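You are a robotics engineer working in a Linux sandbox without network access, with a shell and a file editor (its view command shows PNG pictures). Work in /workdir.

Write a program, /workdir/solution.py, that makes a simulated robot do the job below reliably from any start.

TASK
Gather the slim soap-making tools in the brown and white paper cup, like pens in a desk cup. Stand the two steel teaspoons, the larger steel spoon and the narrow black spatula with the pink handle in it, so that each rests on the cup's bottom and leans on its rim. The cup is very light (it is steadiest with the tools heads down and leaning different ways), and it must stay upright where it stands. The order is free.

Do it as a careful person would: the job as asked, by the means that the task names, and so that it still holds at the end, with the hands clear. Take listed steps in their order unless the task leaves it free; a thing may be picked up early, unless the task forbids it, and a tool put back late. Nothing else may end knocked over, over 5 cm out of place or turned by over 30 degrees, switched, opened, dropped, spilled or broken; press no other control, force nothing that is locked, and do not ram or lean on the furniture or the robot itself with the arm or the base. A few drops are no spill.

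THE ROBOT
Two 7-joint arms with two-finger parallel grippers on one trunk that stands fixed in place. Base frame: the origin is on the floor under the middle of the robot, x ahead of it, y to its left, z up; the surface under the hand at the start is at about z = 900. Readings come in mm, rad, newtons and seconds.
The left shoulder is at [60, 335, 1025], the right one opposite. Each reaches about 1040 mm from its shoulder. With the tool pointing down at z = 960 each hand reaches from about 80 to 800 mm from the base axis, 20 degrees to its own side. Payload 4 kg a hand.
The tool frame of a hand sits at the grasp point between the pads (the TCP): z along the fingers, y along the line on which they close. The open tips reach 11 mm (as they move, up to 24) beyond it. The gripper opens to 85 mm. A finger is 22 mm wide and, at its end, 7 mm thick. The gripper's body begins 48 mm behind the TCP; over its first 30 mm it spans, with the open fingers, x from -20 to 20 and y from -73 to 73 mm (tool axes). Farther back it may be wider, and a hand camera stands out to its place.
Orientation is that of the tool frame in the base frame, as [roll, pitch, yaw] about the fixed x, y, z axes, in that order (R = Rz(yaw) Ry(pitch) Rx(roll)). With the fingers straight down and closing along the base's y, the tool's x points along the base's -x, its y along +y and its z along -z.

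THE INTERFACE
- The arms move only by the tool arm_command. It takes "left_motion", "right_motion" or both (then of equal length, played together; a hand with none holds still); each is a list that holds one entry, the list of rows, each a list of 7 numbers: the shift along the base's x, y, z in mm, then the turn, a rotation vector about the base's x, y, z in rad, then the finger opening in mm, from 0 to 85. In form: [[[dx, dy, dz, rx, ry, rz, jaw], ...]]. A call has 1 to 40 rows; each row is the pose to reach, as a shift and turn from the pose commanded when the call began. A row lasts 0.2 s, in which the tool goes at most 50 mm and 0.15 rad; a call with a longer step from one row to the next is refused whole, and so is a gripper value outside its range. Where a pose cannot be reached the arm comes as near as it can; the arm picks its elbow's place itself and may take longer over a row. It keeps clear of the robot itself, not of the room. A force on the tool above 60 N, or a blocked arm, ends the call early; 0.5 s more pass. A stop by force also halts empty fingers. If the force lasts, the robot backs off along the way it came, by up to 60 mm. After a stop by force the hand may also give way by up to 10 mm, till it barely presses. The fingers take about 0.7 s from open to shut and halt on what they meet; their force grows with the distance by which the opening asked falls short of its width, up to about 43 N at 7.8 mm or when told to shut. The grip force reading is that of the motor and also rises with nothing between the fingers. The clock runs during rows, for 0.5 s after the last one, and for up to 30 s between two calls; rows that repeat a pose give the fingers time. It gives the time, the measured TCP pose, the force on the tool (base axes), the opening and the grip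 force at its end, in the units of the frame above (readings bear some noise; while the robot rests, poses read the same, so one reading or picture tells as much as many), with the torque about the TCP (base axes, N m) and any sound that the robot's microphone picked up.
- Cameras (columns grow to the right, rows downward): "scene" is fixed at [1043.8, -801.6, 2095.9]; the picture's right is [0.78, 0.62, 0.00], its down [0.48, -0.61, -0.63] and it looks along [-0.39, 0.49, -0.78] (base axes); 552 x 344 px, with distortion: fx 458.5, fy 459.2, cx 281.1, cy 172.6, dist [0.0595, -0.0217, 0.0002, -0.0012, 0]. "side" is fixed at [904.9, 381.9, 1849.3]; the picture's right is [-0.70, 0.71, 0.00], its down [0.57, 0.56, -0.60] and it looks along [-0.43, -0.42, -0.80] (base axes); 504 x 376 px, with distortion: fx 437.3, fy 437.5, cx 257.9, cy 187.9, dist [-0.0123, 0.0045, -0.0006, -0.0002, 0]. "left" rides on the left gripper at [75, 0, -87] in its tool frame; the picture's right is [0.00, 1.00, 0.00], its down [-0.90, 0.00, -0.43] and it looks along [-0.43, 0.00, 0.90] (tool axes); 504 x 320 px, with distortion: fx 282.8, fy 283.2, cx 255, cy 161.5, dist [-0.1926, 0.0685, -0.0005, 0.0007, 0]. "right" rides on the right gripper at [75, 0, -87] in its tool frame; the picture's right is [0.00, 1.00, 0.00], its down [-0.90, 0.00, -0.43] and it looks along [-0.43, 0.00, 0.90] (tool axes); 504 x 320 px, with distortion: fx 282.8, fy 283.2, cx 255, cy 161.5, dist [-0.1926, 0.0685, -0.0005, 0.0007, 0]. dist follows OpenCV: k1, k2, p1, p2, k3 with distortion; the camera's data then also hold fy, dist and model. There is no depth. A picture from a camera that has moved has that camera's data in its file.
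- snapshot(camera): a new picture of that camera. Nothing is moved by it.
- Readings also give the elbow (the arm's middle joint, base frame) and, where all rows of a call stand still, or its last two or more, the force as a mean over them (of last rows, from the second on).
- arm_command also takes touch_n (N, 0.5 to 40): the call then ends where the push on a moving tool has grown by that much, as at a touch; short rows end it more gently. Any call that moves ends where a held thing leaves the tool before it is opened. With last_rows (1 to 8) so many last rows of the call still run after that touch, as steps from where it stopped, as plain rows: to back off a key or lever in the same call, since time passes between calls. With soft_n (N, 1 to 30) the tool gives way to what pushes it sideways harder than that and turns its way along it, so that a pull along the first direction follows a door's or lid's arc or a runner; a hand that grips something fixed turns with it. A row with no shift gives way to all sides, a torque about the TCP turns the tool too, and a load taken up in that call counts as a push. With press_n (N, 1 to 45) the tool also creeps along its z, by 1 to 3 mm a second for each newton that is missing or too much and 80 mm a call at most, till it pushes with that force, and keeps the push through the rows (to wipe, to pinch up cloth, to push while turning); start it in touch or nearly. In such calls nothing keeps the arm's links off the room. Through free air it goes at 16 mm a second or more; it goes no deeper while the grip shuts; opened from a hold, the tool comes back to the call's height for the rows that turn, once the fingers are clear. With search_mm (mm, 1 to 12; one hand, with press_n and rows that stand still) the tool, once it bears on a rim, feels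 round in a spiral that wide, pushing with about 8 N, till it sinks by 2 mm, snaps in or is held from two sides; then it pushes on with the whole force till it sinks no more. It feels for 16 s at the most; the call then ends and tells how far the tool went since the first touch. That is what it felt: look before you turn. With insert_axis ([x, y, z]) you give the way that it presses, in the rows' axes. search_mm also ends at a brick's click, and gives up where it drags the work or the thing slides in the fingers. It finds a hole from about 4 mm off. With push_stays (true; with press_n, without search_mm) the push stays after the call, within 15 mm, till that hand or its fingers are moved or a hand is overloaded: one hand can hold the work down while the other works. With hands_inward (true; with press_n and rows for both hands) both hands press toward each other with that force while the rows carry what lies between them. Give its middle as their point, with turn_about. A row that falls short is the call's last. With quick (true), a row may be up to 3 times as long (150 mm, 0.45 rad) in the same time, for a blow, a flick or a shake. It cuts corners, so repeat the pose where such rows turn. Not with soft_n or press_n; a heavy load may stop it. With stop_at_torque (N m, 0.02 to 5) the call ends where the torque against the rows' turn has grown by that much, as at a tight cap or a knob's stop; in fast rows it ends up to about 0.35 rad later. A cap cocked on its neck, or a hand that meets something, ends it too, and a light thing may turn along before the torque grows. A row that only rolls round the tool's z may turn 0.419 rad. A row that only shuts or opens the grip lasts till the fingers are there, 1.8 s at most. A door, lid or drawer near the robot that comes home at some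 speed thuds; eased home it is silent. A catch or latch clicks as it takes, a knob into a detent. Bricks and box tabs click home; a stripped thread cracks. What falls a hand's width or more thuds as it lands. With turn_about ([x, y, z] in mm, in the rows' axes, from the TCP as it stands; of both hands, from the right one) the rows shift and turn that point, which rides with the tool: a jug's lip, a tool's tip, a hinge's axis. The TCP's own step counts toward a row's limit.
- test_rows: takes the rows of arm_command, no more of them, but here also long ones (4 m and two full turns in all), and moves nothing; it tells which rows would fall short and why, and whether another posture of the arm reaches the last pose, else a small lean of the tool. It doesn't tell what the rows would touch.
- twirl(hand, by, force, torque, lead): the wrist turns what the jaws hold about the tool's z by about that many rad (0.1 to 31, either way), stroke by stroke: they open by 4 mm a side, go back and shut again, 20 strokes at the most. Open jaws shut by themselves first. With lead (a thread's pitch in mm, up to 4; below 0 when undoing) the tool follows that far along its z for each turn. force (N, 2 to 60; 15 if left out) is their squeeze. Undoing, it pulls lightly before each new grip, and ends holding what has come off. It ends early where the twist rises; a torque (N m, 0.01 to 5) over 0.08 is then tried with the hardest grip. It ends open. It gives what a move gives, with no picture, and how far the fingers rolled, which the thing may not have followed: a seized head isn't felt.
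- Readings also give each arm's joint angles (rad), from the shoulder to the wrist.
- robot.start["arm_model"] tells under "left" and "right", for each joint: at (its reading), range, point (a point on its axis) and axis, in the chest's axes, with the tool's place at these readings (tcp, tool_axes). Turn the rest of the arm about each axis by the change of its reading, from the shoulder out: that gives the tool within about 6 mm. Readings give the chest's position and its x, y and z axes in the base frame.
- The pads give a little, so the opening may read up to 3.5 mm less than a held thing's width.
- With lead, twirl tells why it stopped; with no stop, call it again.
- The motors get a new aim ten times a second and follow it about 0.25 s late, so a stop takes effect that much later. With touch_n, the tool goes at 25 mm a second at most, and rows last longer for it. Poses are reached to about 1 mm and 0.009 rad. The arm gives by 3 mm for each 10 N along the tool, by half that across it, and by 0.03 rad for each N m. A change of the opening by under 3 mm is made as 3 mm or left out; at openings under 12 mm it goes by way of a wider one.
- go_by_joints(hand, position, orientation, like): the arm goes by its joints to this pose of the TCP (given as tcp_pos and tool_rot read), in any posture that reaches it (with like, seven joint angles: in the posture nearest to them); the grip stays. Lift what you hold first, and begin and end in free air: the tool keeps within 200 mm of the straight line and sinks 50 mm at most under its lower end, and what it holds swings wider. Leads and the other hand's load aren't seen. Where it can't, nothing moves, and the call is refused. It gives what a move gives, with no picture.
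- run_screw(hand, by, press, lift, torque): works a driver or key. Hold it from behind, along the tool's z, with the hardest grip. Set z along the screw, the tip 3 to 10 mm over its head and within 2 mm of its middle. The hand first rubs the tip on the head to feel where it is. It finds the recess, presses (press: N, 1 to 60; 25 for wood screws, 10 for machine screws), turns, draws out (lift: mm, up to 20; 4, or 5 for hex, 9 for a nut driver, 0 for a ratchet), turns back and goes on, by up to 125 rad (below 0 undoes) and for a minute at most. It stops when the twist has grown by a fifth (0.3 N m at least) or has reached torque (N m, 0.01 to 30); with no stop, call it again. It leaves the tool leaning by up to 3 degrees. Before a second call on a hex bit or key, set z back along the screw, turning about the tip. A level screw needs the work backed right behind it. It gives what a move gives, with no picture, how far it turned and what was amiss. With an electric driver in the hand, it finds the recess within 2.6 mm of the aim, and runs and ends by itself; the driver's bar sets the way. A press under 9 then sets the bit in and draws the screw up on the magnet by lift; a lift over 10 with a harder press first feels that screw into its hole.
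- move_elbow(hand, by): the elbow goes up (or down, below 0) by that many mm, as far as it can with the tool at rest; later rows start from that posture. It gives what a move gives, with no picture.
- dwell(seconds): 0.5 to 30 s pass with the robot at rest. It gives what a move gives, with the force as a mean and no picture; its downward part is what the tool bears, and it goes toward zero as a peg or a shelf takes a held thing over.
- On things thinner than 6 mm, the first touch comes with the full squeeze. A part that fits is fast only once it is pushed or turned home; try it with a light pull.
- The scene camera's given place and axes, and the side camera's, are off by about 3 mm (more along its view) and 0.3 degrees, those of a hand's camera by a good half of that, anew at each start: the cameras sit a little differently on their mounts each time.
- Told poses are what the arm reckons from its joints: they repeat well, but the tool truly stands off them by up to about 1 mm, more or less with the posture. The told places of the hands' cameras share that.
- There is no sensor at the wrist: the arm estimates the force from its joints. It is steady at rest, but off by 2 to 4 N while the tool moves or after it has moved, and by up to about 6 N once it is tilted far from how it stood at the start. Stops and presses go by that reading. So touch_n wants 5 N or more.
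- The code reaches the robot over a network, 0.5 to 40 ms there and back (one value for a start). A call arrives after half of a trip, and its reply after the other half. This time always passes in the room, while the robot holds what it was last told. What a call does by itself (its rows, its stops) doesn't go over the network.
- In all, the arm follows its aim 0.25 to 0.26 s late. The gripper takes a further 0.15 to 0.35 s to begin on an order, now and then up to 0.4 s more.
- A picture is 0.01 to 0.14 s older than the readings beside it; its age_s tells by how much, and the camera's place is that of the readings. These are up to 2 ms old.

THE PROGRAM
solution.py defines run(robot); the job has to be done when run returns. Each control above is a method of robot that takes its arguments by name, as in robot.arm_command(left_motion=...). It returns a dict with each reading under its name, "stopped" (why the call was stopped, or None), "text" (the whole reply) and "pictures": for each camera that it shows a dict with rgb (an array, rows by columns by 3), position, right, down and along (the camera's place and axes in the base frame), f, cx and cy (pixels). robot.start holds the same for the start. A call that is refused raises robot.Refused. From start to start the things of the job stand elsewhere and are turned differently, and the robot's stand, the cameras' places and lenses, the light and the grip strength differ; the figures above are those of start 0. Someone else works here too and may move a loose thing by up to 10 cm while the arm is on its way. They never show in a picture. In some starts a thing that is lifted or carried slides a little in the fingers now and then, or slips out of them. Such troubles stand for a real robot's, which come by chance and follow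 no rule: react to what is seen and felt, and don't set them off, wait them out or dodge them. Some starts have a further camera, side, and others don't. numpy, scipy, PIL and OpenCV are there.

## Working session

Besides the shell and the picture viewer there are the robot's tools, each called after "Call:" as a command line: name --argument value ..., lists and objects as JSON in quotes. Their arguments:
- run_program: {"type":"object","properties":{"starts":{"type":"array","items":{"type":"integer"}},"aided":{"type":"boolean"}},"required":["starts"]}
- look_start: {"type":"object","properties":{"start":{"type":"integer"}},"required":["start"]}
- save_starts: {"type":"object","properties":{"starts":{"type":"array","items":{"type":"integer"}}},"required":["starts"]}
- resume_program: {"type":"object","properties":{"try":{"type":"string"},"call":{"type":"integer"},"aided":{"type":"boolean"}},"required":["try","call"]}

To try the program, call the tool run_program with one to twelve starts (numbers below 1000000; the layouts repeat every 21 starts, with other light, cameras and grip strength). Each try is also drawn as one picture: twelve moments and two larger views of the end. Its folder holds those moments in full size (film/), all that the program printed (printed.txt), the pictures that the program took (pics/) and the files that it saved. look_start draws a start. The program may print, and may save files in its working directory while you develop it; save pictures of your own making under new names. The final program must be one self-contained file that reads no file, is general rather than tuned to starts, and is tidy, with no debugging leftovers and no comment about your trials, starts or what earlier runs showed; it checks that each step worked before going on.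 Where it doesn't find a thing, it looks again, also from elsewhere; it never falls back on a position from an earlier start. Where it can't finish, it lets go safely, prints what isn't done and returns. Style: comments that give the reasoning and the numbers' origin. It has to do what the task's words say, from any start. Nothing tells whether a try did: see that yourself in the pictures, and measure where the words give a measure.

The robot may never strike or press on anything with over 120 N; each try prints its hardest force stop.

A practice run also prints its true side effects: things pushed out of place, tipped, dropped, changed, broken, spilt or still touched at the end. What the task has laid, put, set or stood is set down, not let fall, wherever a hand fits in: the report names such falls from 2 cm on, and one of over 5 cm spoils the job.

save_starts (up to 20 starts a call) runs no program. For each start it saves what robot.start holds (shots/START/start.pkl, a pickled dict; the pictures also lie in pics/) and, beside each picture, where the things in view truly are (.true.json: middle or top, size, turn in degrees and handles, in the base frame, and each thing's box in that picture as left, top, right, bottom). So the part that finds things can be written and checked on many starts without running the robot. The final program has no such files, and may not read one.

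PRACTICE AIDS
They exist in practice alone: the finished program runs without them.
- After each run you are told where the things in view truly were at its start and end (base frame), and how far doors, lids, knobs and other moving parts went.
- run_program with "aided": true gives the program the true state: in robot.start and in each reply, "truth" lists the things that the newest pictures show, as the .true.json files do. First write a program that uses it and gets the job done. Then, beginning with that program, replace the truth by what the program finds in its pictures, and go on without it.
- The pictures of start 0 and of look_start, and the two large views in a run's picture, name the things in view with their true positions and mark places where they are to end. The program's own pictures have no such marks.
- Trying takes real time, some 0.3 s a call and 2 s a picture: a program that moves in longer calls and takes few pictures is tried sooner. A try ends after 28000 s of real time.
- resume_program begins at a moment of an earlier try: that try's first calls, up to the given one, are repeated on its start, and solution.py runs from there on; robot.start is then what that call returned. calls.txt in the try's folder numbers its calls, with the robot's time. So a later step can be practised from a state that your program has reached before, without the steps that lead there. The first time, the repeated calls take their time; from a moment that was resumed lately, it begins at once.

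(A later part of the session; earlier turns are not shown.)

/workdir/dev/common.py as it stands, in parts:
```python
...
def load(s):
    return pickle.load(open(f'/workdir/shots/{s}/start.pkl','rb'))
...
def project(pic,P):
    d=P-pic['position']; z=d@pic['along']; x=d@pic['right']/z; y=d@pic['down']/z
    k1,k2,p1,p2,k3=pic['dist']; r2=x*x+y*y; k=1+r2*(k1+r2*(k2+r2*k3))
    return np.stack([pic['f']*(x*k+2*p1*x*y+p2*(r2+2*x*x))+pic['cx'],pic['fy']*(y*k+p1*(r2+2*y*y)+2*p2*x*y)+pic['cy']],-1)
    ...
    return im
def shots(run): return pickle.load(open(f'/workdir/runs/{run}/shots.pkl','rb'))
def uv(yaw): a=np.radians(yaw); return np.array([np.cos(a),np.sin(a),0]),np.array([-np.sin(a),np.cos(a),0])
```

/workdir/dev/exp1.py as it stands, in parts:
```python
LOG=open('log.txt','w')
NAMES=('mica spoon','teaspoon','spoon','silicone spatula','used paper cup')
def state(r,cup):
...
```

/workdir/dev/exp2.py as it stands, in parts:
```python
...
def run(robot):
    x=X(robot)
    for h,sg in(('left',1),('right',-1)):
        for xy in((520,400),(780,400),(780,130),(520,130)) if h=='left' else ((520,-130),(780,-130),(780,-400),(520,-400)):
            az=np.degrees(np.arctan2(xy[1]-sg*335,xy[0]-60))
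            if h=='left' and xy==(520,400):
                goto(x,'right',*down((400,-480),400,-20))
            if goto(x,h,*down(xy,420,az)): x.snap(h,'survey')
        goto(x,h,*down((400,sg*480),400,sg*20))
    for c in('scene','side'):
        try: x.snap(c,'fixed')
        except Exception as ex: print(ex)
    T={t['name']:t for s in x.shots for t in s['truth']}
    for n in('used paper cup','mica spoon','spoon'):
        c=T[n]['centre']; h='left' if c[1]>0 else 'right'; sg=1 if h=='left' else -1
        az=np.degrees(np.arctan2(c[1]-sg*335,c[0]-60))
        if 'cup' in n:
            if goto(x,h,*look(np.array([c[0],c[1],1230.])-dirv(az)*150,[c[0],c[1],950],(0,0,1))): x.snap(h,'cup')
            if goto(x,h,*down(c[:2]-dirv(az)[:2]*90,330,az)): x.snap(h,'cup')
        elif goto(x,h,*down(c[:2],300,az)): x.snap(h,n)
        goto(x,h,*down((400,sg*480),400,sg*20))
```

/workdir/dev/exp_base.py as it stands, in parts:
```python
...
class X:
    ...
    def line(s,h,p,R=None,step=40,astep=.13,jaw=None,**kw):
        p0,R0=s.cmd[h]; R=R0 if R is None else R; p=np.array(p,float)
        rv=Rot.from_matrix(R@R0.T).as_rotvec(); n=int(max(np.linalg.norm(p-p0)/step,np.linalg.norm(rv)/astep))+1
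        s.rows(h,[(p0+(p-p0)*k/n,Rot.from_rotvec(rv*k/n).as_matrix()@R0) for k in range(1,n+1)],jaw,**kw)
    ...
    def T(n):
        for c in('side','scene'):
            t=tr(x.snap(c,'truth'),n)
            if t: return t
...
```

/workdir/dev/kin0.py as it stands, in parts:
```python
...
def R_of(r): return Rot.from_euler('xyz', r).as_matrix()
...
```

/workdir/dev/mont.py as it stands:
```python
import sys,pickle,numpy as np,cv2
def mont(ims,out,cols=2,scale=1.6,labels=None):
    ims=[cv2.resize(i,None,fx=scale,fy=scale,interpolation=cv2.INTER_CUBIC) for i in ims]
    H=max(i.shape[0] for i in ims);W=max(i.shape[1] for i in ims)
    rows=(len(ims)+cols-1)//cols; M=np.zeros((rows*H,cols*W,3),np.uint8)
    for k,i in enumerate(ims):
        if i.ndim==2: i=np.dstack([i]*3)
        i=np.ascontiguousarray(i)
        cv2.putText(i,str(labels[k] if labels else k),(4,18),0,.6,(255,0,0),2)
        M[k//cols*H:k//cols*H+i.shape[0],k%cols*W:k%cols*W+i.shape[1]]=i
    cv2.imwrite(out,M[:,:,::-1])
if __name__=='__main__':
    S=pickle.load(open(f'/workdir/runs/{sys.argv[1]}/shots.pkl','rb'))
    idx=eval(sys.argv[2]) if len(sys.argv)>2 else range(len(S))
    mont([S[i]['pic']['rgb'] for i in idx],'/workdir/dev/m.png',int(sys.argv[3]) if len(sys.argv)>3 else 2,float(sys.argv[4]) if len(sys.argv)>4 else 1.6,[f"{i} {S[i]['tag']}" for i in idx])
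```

```bash
cd /workdir; cat runs/011_start0/log.txt runs/011_start3/log.txt; grep -h -e refused -e "no ik" runs/011_*/log.txt; python dev/mont.py 011_start8 "range(12)" 3 1.2
```

```text
right [ 372. -470. 1189.] dt 8.1 real 4.6 from [ 0.04  0.3  -0.6   1.27  0.17  1.62  2.54] like [-0.08 -0.27  0.26  1.71  0.07  1.24 -0.01] got [-0.12 -0.27  0.24  1.71  0.06  1.24  0.01] None err 0.7
left [ 490.  396. 1209.] dt 8.3 real 4.7 from [-0.05  0.21 -0.55  1.36  0.11  1.6   2.66] like [ 0.04 -0.03  0.19  1.46 -0.    1.26  0.01] got [-0.24 -0.02 -0.08  1.46 -0.01  1.26  0.02] None err 0.4
left [ 750.  397. 1209.] dt 3.7 real 2.1 from [-0.24 -0.02 -0.08  1.46 -0.01  1.26  0.02] like [-0.1   0.75  0.04  0.31 -0.04  1.64  0.02] got [-0.1   0.75  0.02  0.3  -0.02  1.64  0.01] None err 0.6
no ik left [ 751.  138. 1209.] 80.7
left [ 492.  142. 1209.] dt 3.5 real 2.0 from [-0.1   0.75  0.02  0.3  -0.02  1.64  0.01] like [ 0.15  0.07 -0.28  1.36  0.02  1.26 -0.01] got [ 0.18  0.07 -0.25  1.36  0.02  1.26  0.  ] None err 0.5
left [ 372.  470. 1189.] dt 2.4 real 1.4 from [ 0.18  0.07 -0.25  1.36  0.02  1.26  0.  ] like [-0.41 -0.25  0.04  1.71 -0.04  1.24  0.11] got [-0.39 -0.26  0.06  1.71 -0.03  1.24  0.11] None err 0.5
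right [ 492. -142. 1209.] dt 2.5 real 1.5 from [-0.12 -0.26  0.24  1.71  0.06  1.24  0.01] like [ 0.24  0.07 -0.18  1.36  0.01  1.26  0.  ] got [ 0.24  0.07 -0.17  1.36  0.01  1.27  0.  ] None err 0.2
no ik right [ 751. -138. 1209.] 87.5
right [ 750. -397. 1209.] dt 4.3 real 2.5 from [ 0.24  0.07 -0.17  1.36  0.01  1.27  0.  ] like [-0.09  0.75  0.09  0.3  -0.08  1.64  0.02] got [-0.09  0.75  0.04  0.3  -0.04  1.65  0.02] None err 0.3
right [ 490. -396. 1209.] dt 3.7 real 2.0 from [-0.09  0.75  0.04  0.3  -0.04  1.65  0.02] like [ 0.14 -0.03  0.29  1.46  0.01  1.26  0.01] got [ 0.02 -0.03  0.18  1.46  0.    1.26  0.02] None err 0.7
right [ 372. -470. 1189.] dt 2.2 real 1.2 from [ 0.02 -0.03  0.18  1.46  0.    1.26  0.02] like [-0.08 -0.27  0.26  1.71  0.07  1.24 -0.01] got [-0.09 -0.27  0.26  1.72  0.07  1.24 -0.01] None err 0.7
left [ 385.   82. 1118.] dt 3.8 real 2.1 from [-0.39 -0.26  0.06  1.71 -0.03  1.24  0.1 ] like [ 0.66 -0.31  0.02  2.29 -0.06  0.23  0.08] got [ 0.62 -0.31 -0.01  2.29 -0.11  0.23  0.12] None err 0.7
left [ 388.   80. 1119.] dt 2.9 real 1.6 from [ 0.62 -0.31 -0.01  2.29 -0.11  0.23  0.12] like [ 0.83 -0.08  0.17  1.8   0.01  0.98 -0.  ] got [ 0.76 -0.08  0.11  1.8   0.01  0.97  0.01] None err 0.3
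left [ 372.  470. 1189.] dt 3.9 real 2.3 from [ 0.76 -0.08  0.11  1.8   0.01  0.97  0.01] like [-0.41 -0.25  0.04  1.71 -0.04  1.24  0.11] got [-0.39 -0.25  0.06  1.7  -0.03  1.24  0.1 ] None err 0.5
left [ 469.  272. 1089.] dt 2.6 real 1.6 from [-0.39 -0.25  0.06  1.7  -0.03  1.24  0.1 ] like [ 0.34 -0.07  0.19  1.88  0.01  0.88  0.01] got [ 0.32 -0.07  0.18  1.88  0.01  0.88  0.  ] None err 0.8
left [ 372.  470. 1189.] dt 2.7 real 1.5 from [ 0.32 -0.07  0.18  1.88  0.01  0.88  0.  ] like [-0.41 -0.25  0.04  1.71 -0.04  1.24  0.11] got [-0.39 -0.25  0.06  1.71 -0.03  1.24  0.1 ] None err 0.6
right [ 529. -399. 1089.] dt 2.7 real 1.5 from [-0.09 -0.27  0.26  1.72  0.07  1.24 -0.  ] like [-0.36  0.09 -0.23  1.72  0.03  0.88 -0.01] got [-0.36  0.09 -0.22  1.72  0.02  0.88 -0.01] None err 0.5
right [ 372. -470. 1189.] dt 2.1 real 1.2 from [-0.36  0.09 -0.22  1.72  0.02  0.88 -0.01] like [-0.08 -0.27  0.26  1.71  0.07  1.24 -0.01] got [-0.09 -0.27  0.25  1.71  0.06  1.25 -0.  ] None err 1.3
right [ 372. -470. 1189.] dt 8.2 real 4.9 from [-0.37  0.25 -0.96  1.36  0.21  1.64  2.59] like [-0.08 -0.27  0.26  1.71  0.07  1.24 -0.01] got [-0.12 -0.26  0.24  1.71  0.06  1.25  0.01] None err 0.4
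left [ 490.  396. 1209.] dt 7.9 real 4.5 from [ 0.17  0.34 -0.52  1.2   0.17  1.64  2.5 ] like [ 0.04 -0.03  0.19  1.46 -0.    1.26  0.01] got [-0.11 -0.02  0.05  1.45 -0.01  1.27  0.02] None err 0.4
left [ 750.  397. 1209.] dt 3.6 real 2.2 from [-0.11 -0.02  0.05  1.45 -0.01  1.27  0.02] like [-0.09  0.75  0.04  0.3  -0.04  1.64  0.02] got [-0.09  0.74  0.06  0.33 -0.05  1.63  0.01] None err 0.3
no ik left [ 751.  138. 1209.] 82.4
left [ 492.  142. 1209.] dt 3.5 real 2.0 from [-0.09  0.74  0.06  0.33 -0.05  1.63  0.01] like [ 0.15  0.07 -0.28  1.36  0.02  1.26 -0.01] got [ 0.2   0.07 -0.22  1.37  0.01  1.26  0.  ] None err 0.8
left [ 372.  470. 1189.] dt 2.2 real 1.3 from [ 0.2   0.07 -0.22  1.37  0.01  1.26  0.  ] like [-0.41 -0.25  0.04  1.71 -0.04  1.24  0.11] got [-0.39 -0.26  0.05  1.71 -0.03  1.24  0.1 ] None err 0.4
right [ 492. -142. 1209.] dt 2.6 real 1.4 from [-0.12 -0.26  0.24  1.71  0.06  1.25  0.01] like [ 0.24  0.07 -0.18  1.36  0.01  1.26  0.  ] got [ 0.24  0.07 -0.17  1.36  0.    1.26  0.01] None err 0.7
no ik right [ 751. -138. 1209.] 87.5
right [ 750. -397. 1209.] dt 4.2 real 2.4 from [ 0.24  0.07 -0.17  1.36  0.    1.26  0.01] like [-0.09  0.75  0.09  0.3  -0.08  1.64  0.02] got [-0.1   0.75  0.04  0.3  -0.04  1.65  0.02] None err 0.5
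right [ 490. -396. 1209.] dt 3.7 real 2.1 from [-0.1   0.75  0.04  0.3  -0.04  1.65  0.02] like [ 0.14 -0.03  0.29  1.46  0.    1.26  0.01] got [ 0.03 -0.03  0.18  1.46  0.    1.26  0.01] None err 0.3
right [ 372. -470. 1189.] dt 2.1 real 1.2 from [ 0.03 -0.03  0.18  1.46  0.    1.26  0.01] like [-0.08 -0.27  0.26  1.71  0.07  1.24 -0.01] got [-0.08 -0.27  0.26  1.71  0.08  1.24 -0.01] None err 1.1
right [ 771.  -47. 1118.] dt 4.1 real 2.3 from [-0.08 -0.27  0.26  1.71  0.08  1.24 -0.01] like [ 0.25  0.54 -0.21  1.31  0.29  0.37 -0.21] got [ 0.26  0.54 -0.2   1.31  0.27  0.36 -0.2 ] None err 0.5
no ik right [ 775.  -45. 1119.] 26.7
right [ 372. -470. 1189.] dt 4.0 real 2.3 from [ 0.26  0.54 -0.2   1.31  0.27  0.36 -0.2 ] like [-0.08 -0.27  0.26  1.71  0.07  1.24 -0.01] got [-0.09 -0.27  0.25  1.71  0.08  1.24 -0.01] None err 0.5
right [ 642.  -20. 1089.] dt 2.8 real 1.8 from [-0.09 -0.27  0.25  1.71  0.08  1.24 -0.01] like [ 0.52  0.53  0.06  1.11 -0.05  1.06  0.04] got [ 0.5   0.53  0.03  1.1  -0.02  1.06  0.02] None err 1.1
right [ 372. -470. 1189.] dt 2.7 real 1.6 from [ 0.5   0.53  0.03  1.1  -0.02  1.06  0.02] like [-0.08 -0.27  0.26  1.71  0.07  1.24 -0.01] got [-0.08 -0.27  0.27  1.71  0.07  1.24 -0.01] None err 0.6
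right [ 577. -194. 1089.] dt 2.8 real 1.7 from [-0.08 -0.27  0.27  1.71  0.07  1.24 -0.01] like [ 0.08  0.24 -0.22  1.55  0.07  0.91 -0.05] got [ 0.09  0.23 -0.21  1.56  0.07  0.91 -0.05] None err 0.5
right [ 372. -470. 1189.] dt 2.8 real 1.6 from [ 0.09  0.23 -0.21  1.56  0.07  0.91 -0.05] like [-0.08 -0.27  0.26  1.71  0.07  1.24 -0.01] got [-0.11 -0.26  0.23  1.71  0.06  1.25 -0.  ] None err 0.8
no ik left [ 751.  138. 1209.] 80.7
no ik right [ 751. -138. 1209.] 87.5
no ik left [ 751.  138. 1209.] 80.9
no ik right [ 751. -138. 1209.] 86.6
no ik left [ 751.  138. 1209.] 82.4
no ik right [ 751. -138. 1209.] 87.5
no ik right [ 775.  -45. 1119.] 26.7
no ik left [ 751.  138. 1209.] 80.7
no ik right [ 751. -138. 1209.] 87.2
no ik left [ 751.  138. 1209.] 80.4
no ik right [ 751. -138. 1209.] 86.2
no ik left [ 751.  138. 1209.] 81.5
no ik right [ 751. -138. 1209.] 87.2
```

View /workdir/dev/m.png

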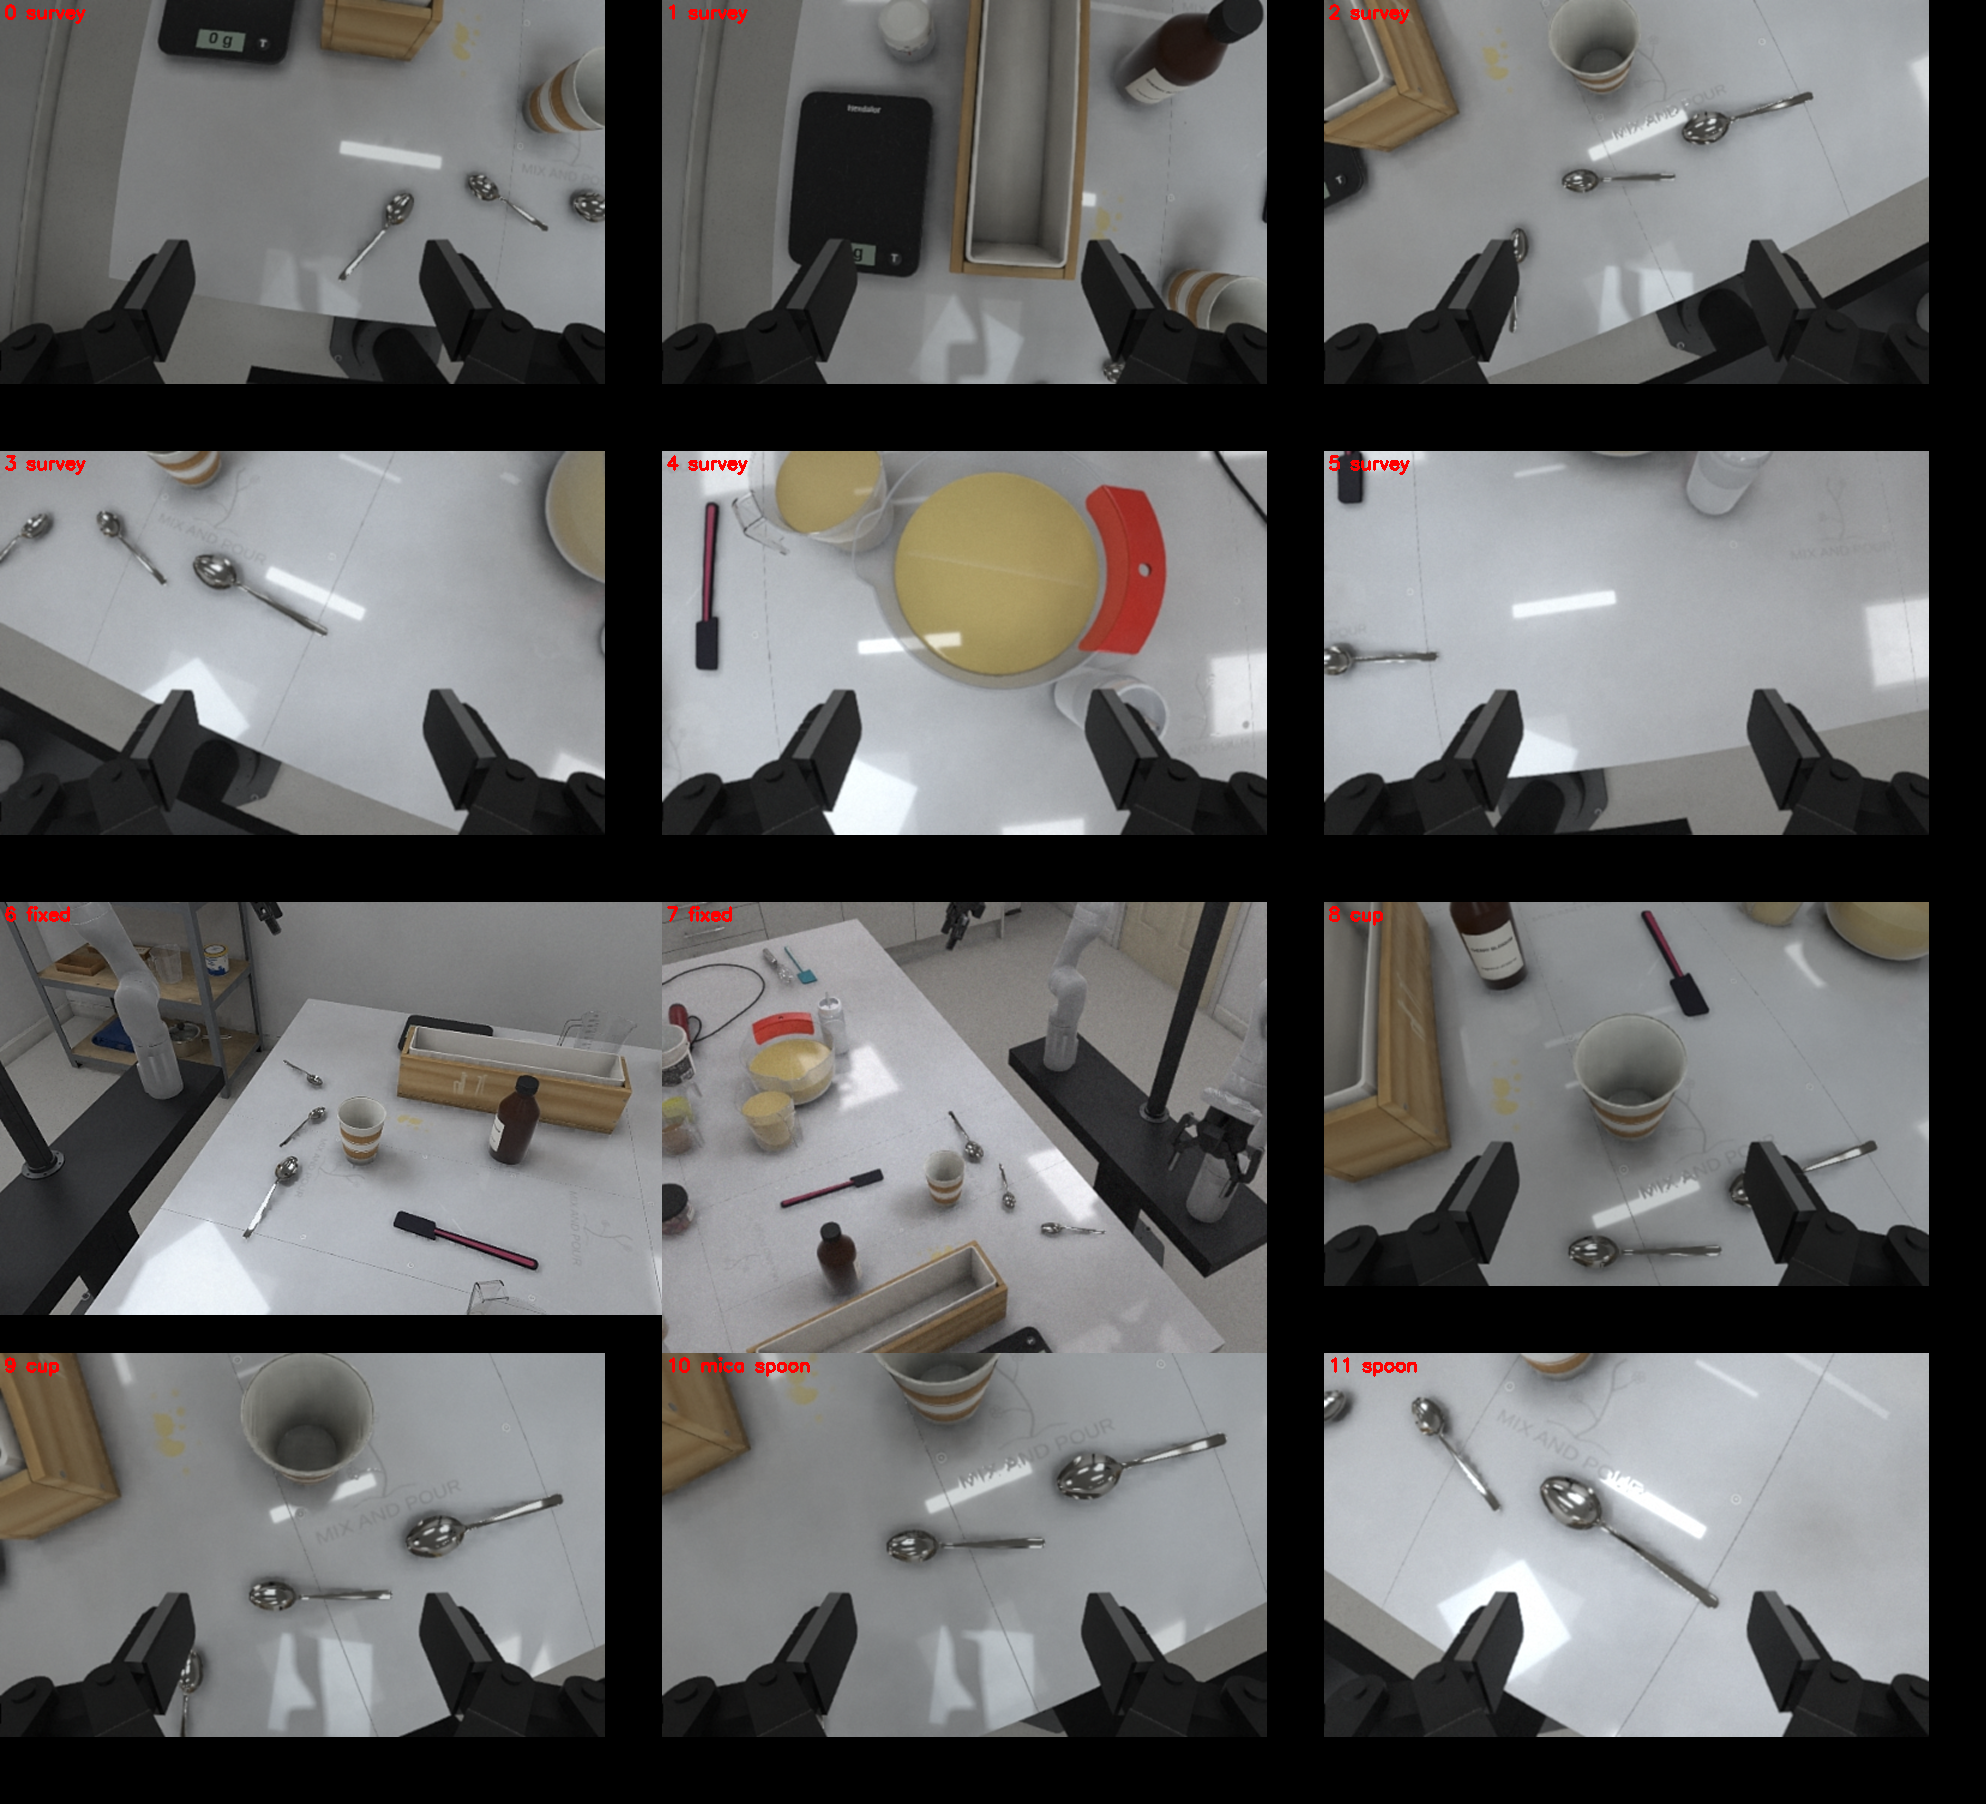

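```bash
cd /workdir/dev; cat > t2.py <<'E'
from common import *
from kin0 import R_of
from mont import mont
ims=[]
for s,h in((0,'left'),(5,'right'),(8,'right')):
    st=load(s); pic=st['pictures'][h]; p=np.array(st[h+'_tcp_pos']); R=R_of(st[h+'_tool_rot'])
    print(s,pic['f'],pic['cx'],pic['cy'],pic['dist'],R.T@(pic['position']-p),R.T@pic['along'],st[h+'_opening'])
    im=np.clip((pic['rgb']/255.)**.6*300,0,255).astype(np.uint8)
    k=5; im=cv2.resize(im,None,fx=k,fy=k,interpolation=cv2.INTER_CUBIC)
    for sg in(-1,1):
        for x in(-11,11):
            for y in(42.5,49):
                for z in(11,-26):
                    u=(project(pic,p+R@[x,sg*y,z])+.5)*k
                    cv2.circle(im,tuple(u.astype(int)),3,(255,0,0) if x>0 else (0,255,0),-1)
    ims+= [im[180*k:,40*k:200*k],im[180*k:,310*k:470*k]]
mont(ims,'m.png',2,.9)
E
python t2.py
```

```text
0 282.8 255.0 161.5 [-0.1926  0.0685 -0.0005  0.0007  0.    ] [ 76.19979      0.56651958 -87.09977646] [-4.30999924e-01 -6.43114923e-04  9.02299813e-01] 85.1
5 282.8 255.0 161.5 [-0.1926  0.0685 -0.0005  0.0007  0.    ] [ 74.72358525   1.28446133 -87.94768881] [-0.43209682 -0.00209351  0.90186381] 85.3
8 282.8 255.0 161.5 [-0.1926  0.0685 -0.0005  0.0007  0.    ] [ 75.20293067   1.83256109 -88.29892943] [-4.30200569e-01 -5.49828189e-04  9.02699833e-01] 85.2
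```

View /workdir/dev/m.png

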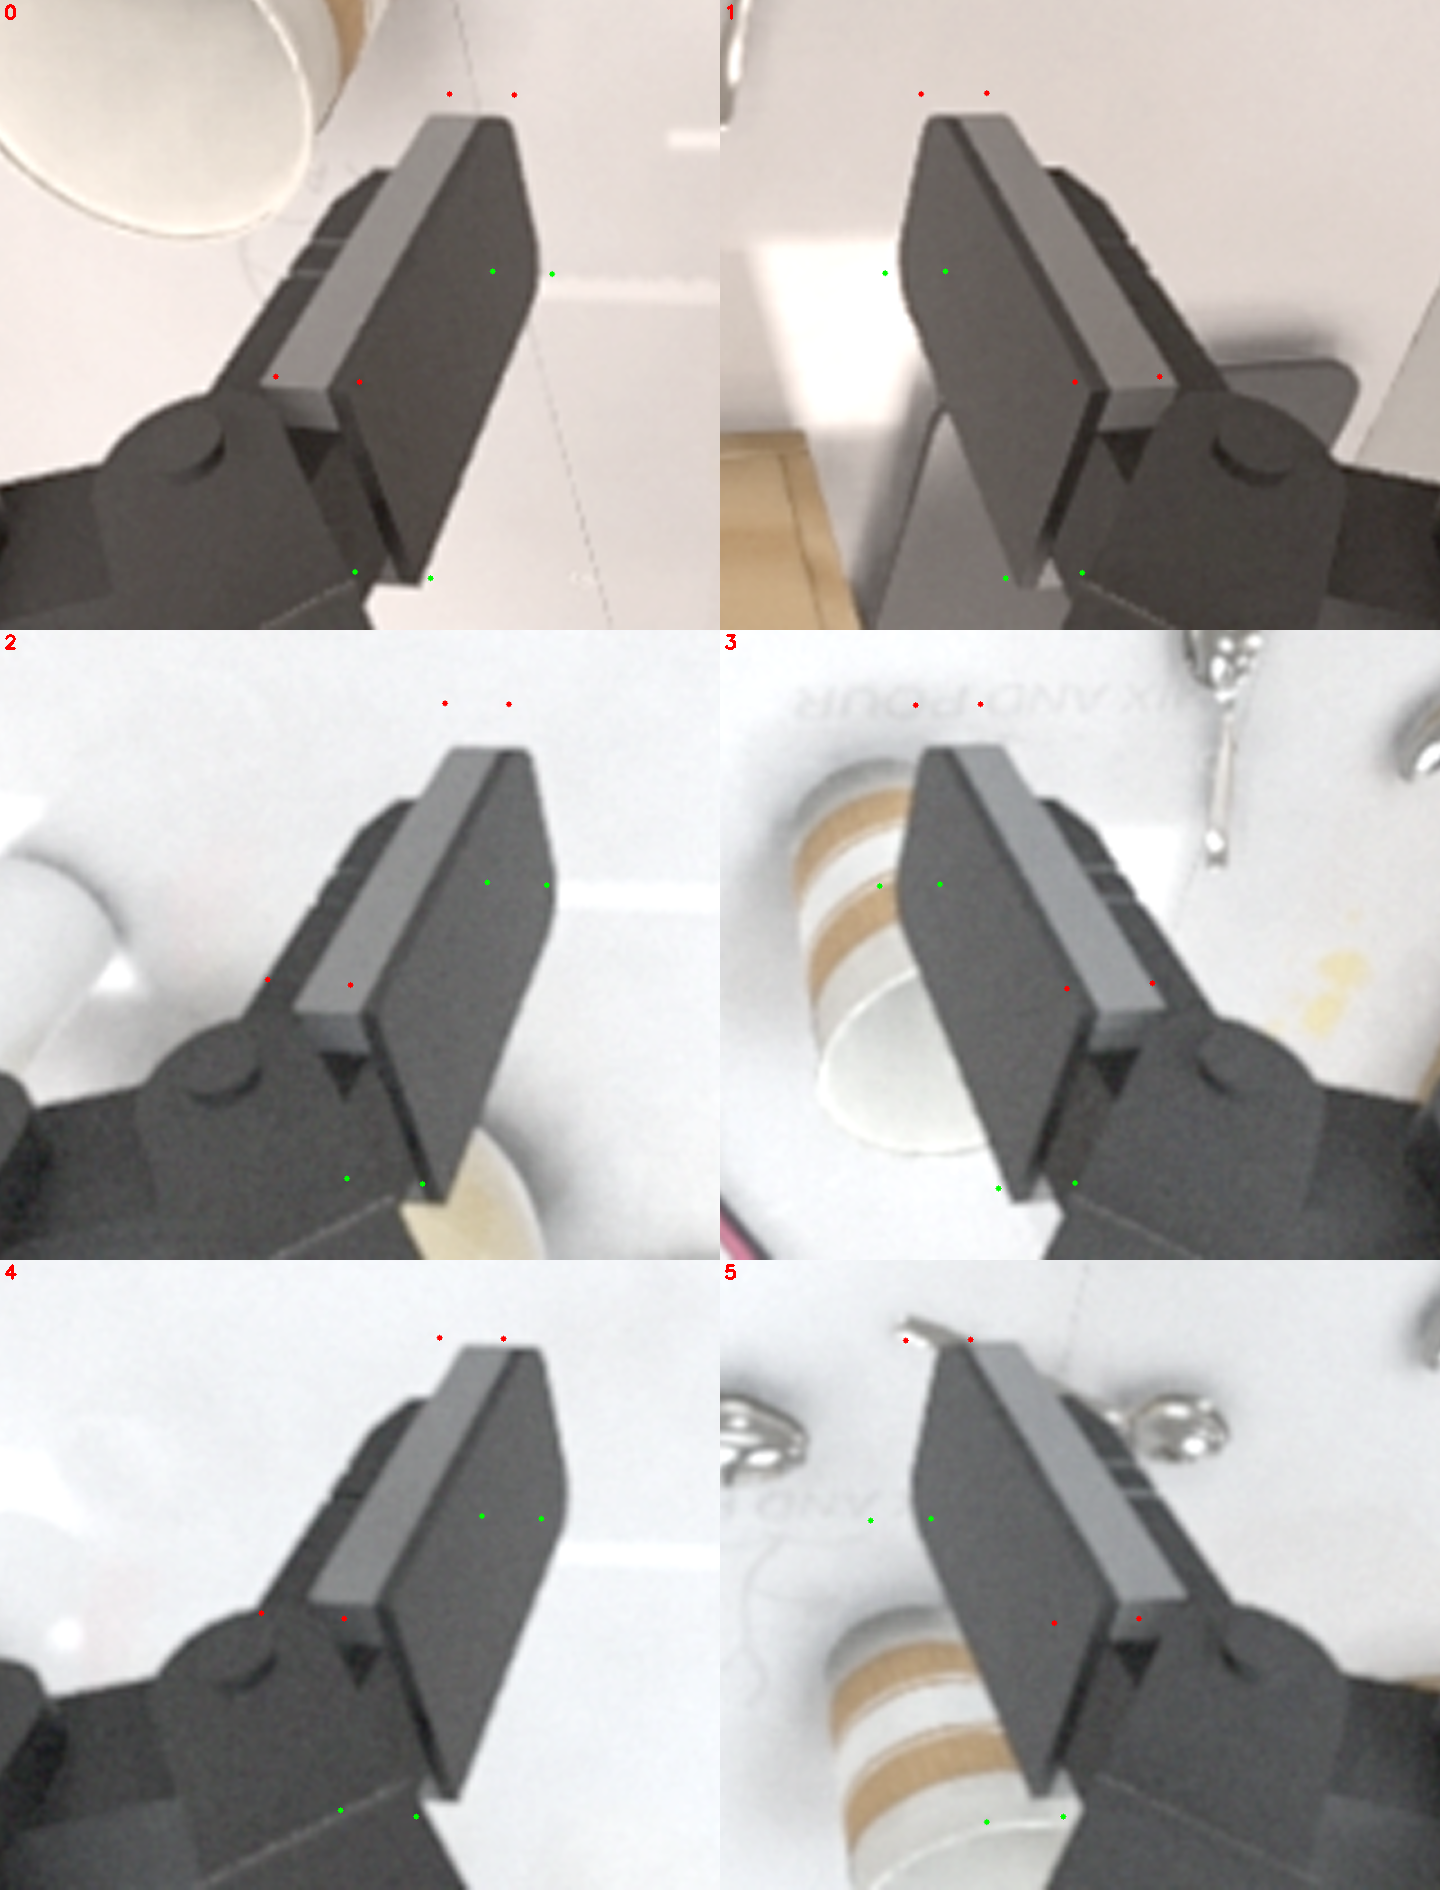

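```bash
cd /workdir/dev; cat > v0.py <<'E'
import numpy as np, cv2
from scipy.spatial.transform import Rotation as Rot
class View:
    def __init__(self, picture, shift=0.0):
        self.pic = picture
        self.pos = np.array(picture['position']) + shift
        self.axes = np.array([picture['right'], picture['down'], picture['along']])
        rgb = cv2.GaussianBlur(picture['rgb'].astype(np.float32), (0, 0), 0.6)
        self.bright = np.log(rgb.mean(2) + 10)
    def project(self, points):
        d = (points - self.pos) @ self.axes.T
        z = np.maximum(d[..., 2], 1e-3)
        x, y = d[..., 0] / z, d[..., 1] / z
        k1, k2, p1, p2, k3 = self.pic['dist']
        r2 = np.minimum(x * x + y * y, 1.8)
        k = 1 + r2 * (k1 + r2 * (k2 + r2 * k3))
        u = self.pic['f'] * (x * k + 2 * p1 * x * y + p2 * (r2 + 2 * x * x)) + self.pic['cx']
        v = self.pic['fy'] * (y * k + 2 * p2 * x * y + p1 * (r2 + 2 * y * y)) + self.pic['cy']
        return np.stack([u, v], -1).clip(-999, 9999).astype(np.float32)
    @staticmethod
    def at(image, uv):
        flat = uv.reshape(len(uv), -1, 2)
        return cv2.remap(image, flat, None, cv2.INTER_LINEAR, borderValue=np.nan).reshape(uv.shape[:-1])
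    def step(self, image, points, outward, width):
        uv = self.project(points)
        d = self.project(points + outward) - uv
        d *= width / np.linalg.norm(d, axis=-1, keepdims=True).clip(1e-6)
        return self.at(image, uv + d) - self.at(image, uv - d)
def climb(score, x, spread, rounds=14, n=120):
    rng = np.random.default_rng(0)
    x = np.array(x, float); root = np.diag(np.array(spread, float))
    for _ in range(rounds):
        tries = x + rng.normal(size=(n, len(x))) @ root.T
        tries[0] = x
        s = score(tries)
        best = tries[np.argsort(-s)[:n // 8]]
        root = np.linalg.cholesky(0.8 * (best - x).T @ (best - x) / len(best) + 0.2 * root @ root.T + 1e-12 * np.eye(len(x)))
        x = best.mean(0)
    return x, score(x[None])[0]
E
cat > t3.py <<'E'
from common import *
from kin0 import R_of
from v0 import *
np.set_printoptions(precision=2,suppress=True,linewidth=200)
def pads(op,zt=10,zb=-27,xt=11,xb=-11,dy=0):
    g=op/2+dy; P=[];N=[]
    def seg(a,b,n,k):
        for t in np.linspace(0,1,k): P.append(np.array(a)*(1-t)+np.array(b)*t); N.append(n)
    seg((xt,g+1.5,zt),(xt,g+6,zt),(0,0,1),8)
    seg((8,g,zt),(-7,g,zt),(0,-1,0),8)
    seg((xb,g,5),(xb,g,-24),(0,-1,0),10)
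    seg((xt,g+7,8),(xt,g+7,2),(0,1,0),4)
    seg((xb,g+1,zb),(xb,g+3,zb),(0,0,-1),4)
    P=np.array(P,float);N=np.array(N,float)
    return np.vstack([P,P*[1,-1,1]]),np.vstack([N,N*[1,-1,1]])
D=[]
for s in range(40):
    st=load(s)
    for h in('left','right'):
        D.append((View(st['pictures'][h]),np.array(st[h+'_tcp_pos']),R_of(st[h+'_tool_rot']),st[h+'_opening']))
def cal(v,p,R,op,par,x=np.zeros(3),st=((4,2.5),(1,.7))):
    P,N=pads(op,*par)
    for w,sp in st:
        f=lambda X: np.nanmean(np.tanh(v.step(v.bright,p+(P-X[:,None])@R.T,N@R.T,w)/.8),1)
        x,s=climb(f,x,[sp]*3,10)
    return x,s
par=np.array([10,-27,11,-11,0.])
for it in range(3):
    r=[cal(*d,par) for d in D]; X=np.array([a for a,b in r]); S=np.array([b for a,b in r])
    told=np.array([R.T@(v.pos-p)-[75,0,-87] for v,p,R,op in D])
    print(par,'mean',X.mean(0),'sd',X.std(0),'told',told.mean(0),told.std(0),'true',(X+told).mean(0),(X+told).std(0),'score',np.sort(S)[[0,1,2,10,40]])
    # shape update given the shifts (mean removed)
    Xc=X-X.mean(0)
    def g(Q): return np.array([np.mean([np.nanmean(np.tanh(v.step(v.bright,(p+(P-x)@R.T)[None],N@R.T,1.5)/.8)) for (v,p,R,op),x in zip(D[::2],Xc[::2]) for P,N in [pads(op,*q)]]) for q in Q])
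    par,_=climb(g,par,[.7]*5,8,40)
print(par)
E
time python t3.py
```

```text
[ 10. -27.  11. -11.   0.] mean [-0.28  0.21 -0.5 ] sd [1.75 1.25 2.27] told [ 0.11  0.02 -0.62] [0.79 0.77 0.42] true [-0.17  0.23 -1.12] [1.5  0.98 2.17] score [0.33 0.4  0.4  0.42 0.48]
[  9.11 -26.76   9.99  -9.87  -0.35] mean [-0.16  0.21  0.07] sd [1.71 1.25 2.11] told [ 0.11  0.02 -0.62] [0.79 0.77 0.42] true [-0.06  0.23 -0.55] [1.45 0.96 2.  ] score [0.45 0.51 0.54 0.58 0.63]
[  9.13 -26.56  10.12  -9.84  -0.32] mean [-0.04  0.21  0.12] sd [1.71 1.25 2.12] told [ 0.11  0.02 -0.62] [0.79 0.77 0.42] true [ 0.07  0.23 -0.5 ] [1.45 0.96 2.  ] score [0.44 0.51 0.54 0.58 0.62]
[  9.23 -26.44  10.02  -9.96  -0.25]
real	0m17.596s
user	0m17.001s
sys	0m0.302s
```

```bash
cd /workdir/dev; cat >> v0.py <<'E'
def pad_outline(opening):
    g = opening / 2 - 0.3
    edges = [((10, g + 1.5, 9.2), (10, g + 6, 9.2), (0, 0, 1), 8), ((8, g, 9.2), (-7, g, 9.2), (0, -1, 0), 8),
             ((-10, g, 5), (-10, g, -24), (0, -1, 0), 10), ((10, g + 7, 8), (10, g + 7, 2), (0, 1, 0), 4),
             ((-10, g + 1, -26.5), (-10, g + 3, -26.5), (0, 0, -1), 4)]
    points = np.vstack([np.linspace(a, b, n) for a, b, _, n in edges])
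    outward = np.vstack([np.tile(o, (n, 1)) for _, _, o, n in edges])
    return np.vstack([points, points * [1, -1, 1]]), np.vstack([outward, outward * [1, -1, 1]])
def mount_error(view, p, R, opening):
    points, outward = pad_outline(opening)
    x = np.zeros(3)
    for width, spread in ((4, 2.5), (1, 0.7)):
        x, s = climb(lambda X: np.nanmean(np.tanh(view.step(view.bright, p + (points - X[:, None]) @ R.T, outward @ R.T, width) / 0.8), 1), x, [spread] * 3, 10)
    return x, s
E
cat >> common.py <<'E'
_cal={}
def calib(s,h):
    from v0 import View,mount_error
    from kin0 import R_of
    if (s,h) not in _cal:
        st=load(s); _cal[s,h]=mount_error(View(st['pictures'][h]),np.array(st[h+'_tcp_pos']),R_of(st[h+'_tool_rot']),st[h+'_opening'])[0]
    return _cal[s,h]
E
cat > t4.py <<'E'
from common import *
from kin0 import R_of
from v0 import *
from mont import mont
import glob,sys
ZX=[-70,-55,-45,-30,-15,0,15,22,28,70]; ZZ=[2,1.5,2.5,5.5,8.7,11.5,13.5,13.3,11,10.5]
out={'tea':[],'spoon':[],'spat':[]}
for run in sorted(glob.glob('/workdir/runs/0[01][801]_start*')):
    if not os.path.exists(run+'/shots.pkl'): continue
    s=int(run.split('start')[1])
    for sh in shots(os.path.basename(run)):
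        h=sh['cam']
        if h not in('left','right') or sh['tag'] not in('pre','mica spoon','spoon','cup'): continue
        R=R_of(sh['st'][h+'_tool_rot']); v=View(sh['pic'],R@calib(s,h))
        for t in sh['truth']:
            kind={'mica spoon':'tea','teaspoon':'tea','spoon':'spoon','silicone spatula':'spat'}.get(t['name'])
            if not kind or t['centre'][2]>912: continue
            k={'tea':1,'spoon':1.35,'spat':1.7}[kind]; u,w=uv(t['yaw']+180*(kind=='spat')); c=np.array([*t['centre'][:2],900])
            d=np.linalg.norm(v.pos-c)
            if d>330: continue
            xs=np.arange(-80,80,.125)*k; ys=np.arange(-20,20,.125)*k
            z=np.interp(xs/k,ZX,ZZ)*k if kind!='spat' else np.interp(xs,[45,50],[6,4])
            P=c+xs[None,:,None]*u+ys[:,None,None]*w+z[None,:,None]*[0,0,1]
            q=v.project(P); im=cv2.remap(sh['pic']['rgb'],q,None,cv2.INTER_CUBIC)
            if (im.sum(2)==0).mean()>.1: continue
            ov=im.copy()
            for g in range(-140,140,10):
                x=int((g/k+80)*8); cv2.line(ov,(x,0),(x,999),(0,0,255),1); cv2.putText(im,str(g),(x+1,10),0,.4,(200,0,0))
            for g in range(-30,31,5):
                y=int((g/k+20)*8); cv2.line(ov,(0,y),(9999,y),(0,0,255),1); cv2.putText(im,str(g),(0,y),0,.4,(200,0,0))
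            out[kind].append((d,cv2.addWeighted(im,.75,ov,.25,0)))
L=[]
for k in out:
    o=sorted(out[k],key=lambda a:a[0]); print(k,[int(a[0]) for a in o]); L+=[a[1] for a in o[:2]+o[-1:]]
mont(L[:6],'m.png',1,1); mont(L[6:],'m2.png',1,1)
E
python t4.py
```

```text
tea [176, 177, 177, 179, 179, 180, 181, 181, 182, 182, 183, 183, 184, 217, 296, 298, 298, 300, 302, 303, 313, 327, 329]
spoon [178, 179, 180, 182, 183, 263, 296, 299, 301, 301, 302, 302]
spat [325]
```

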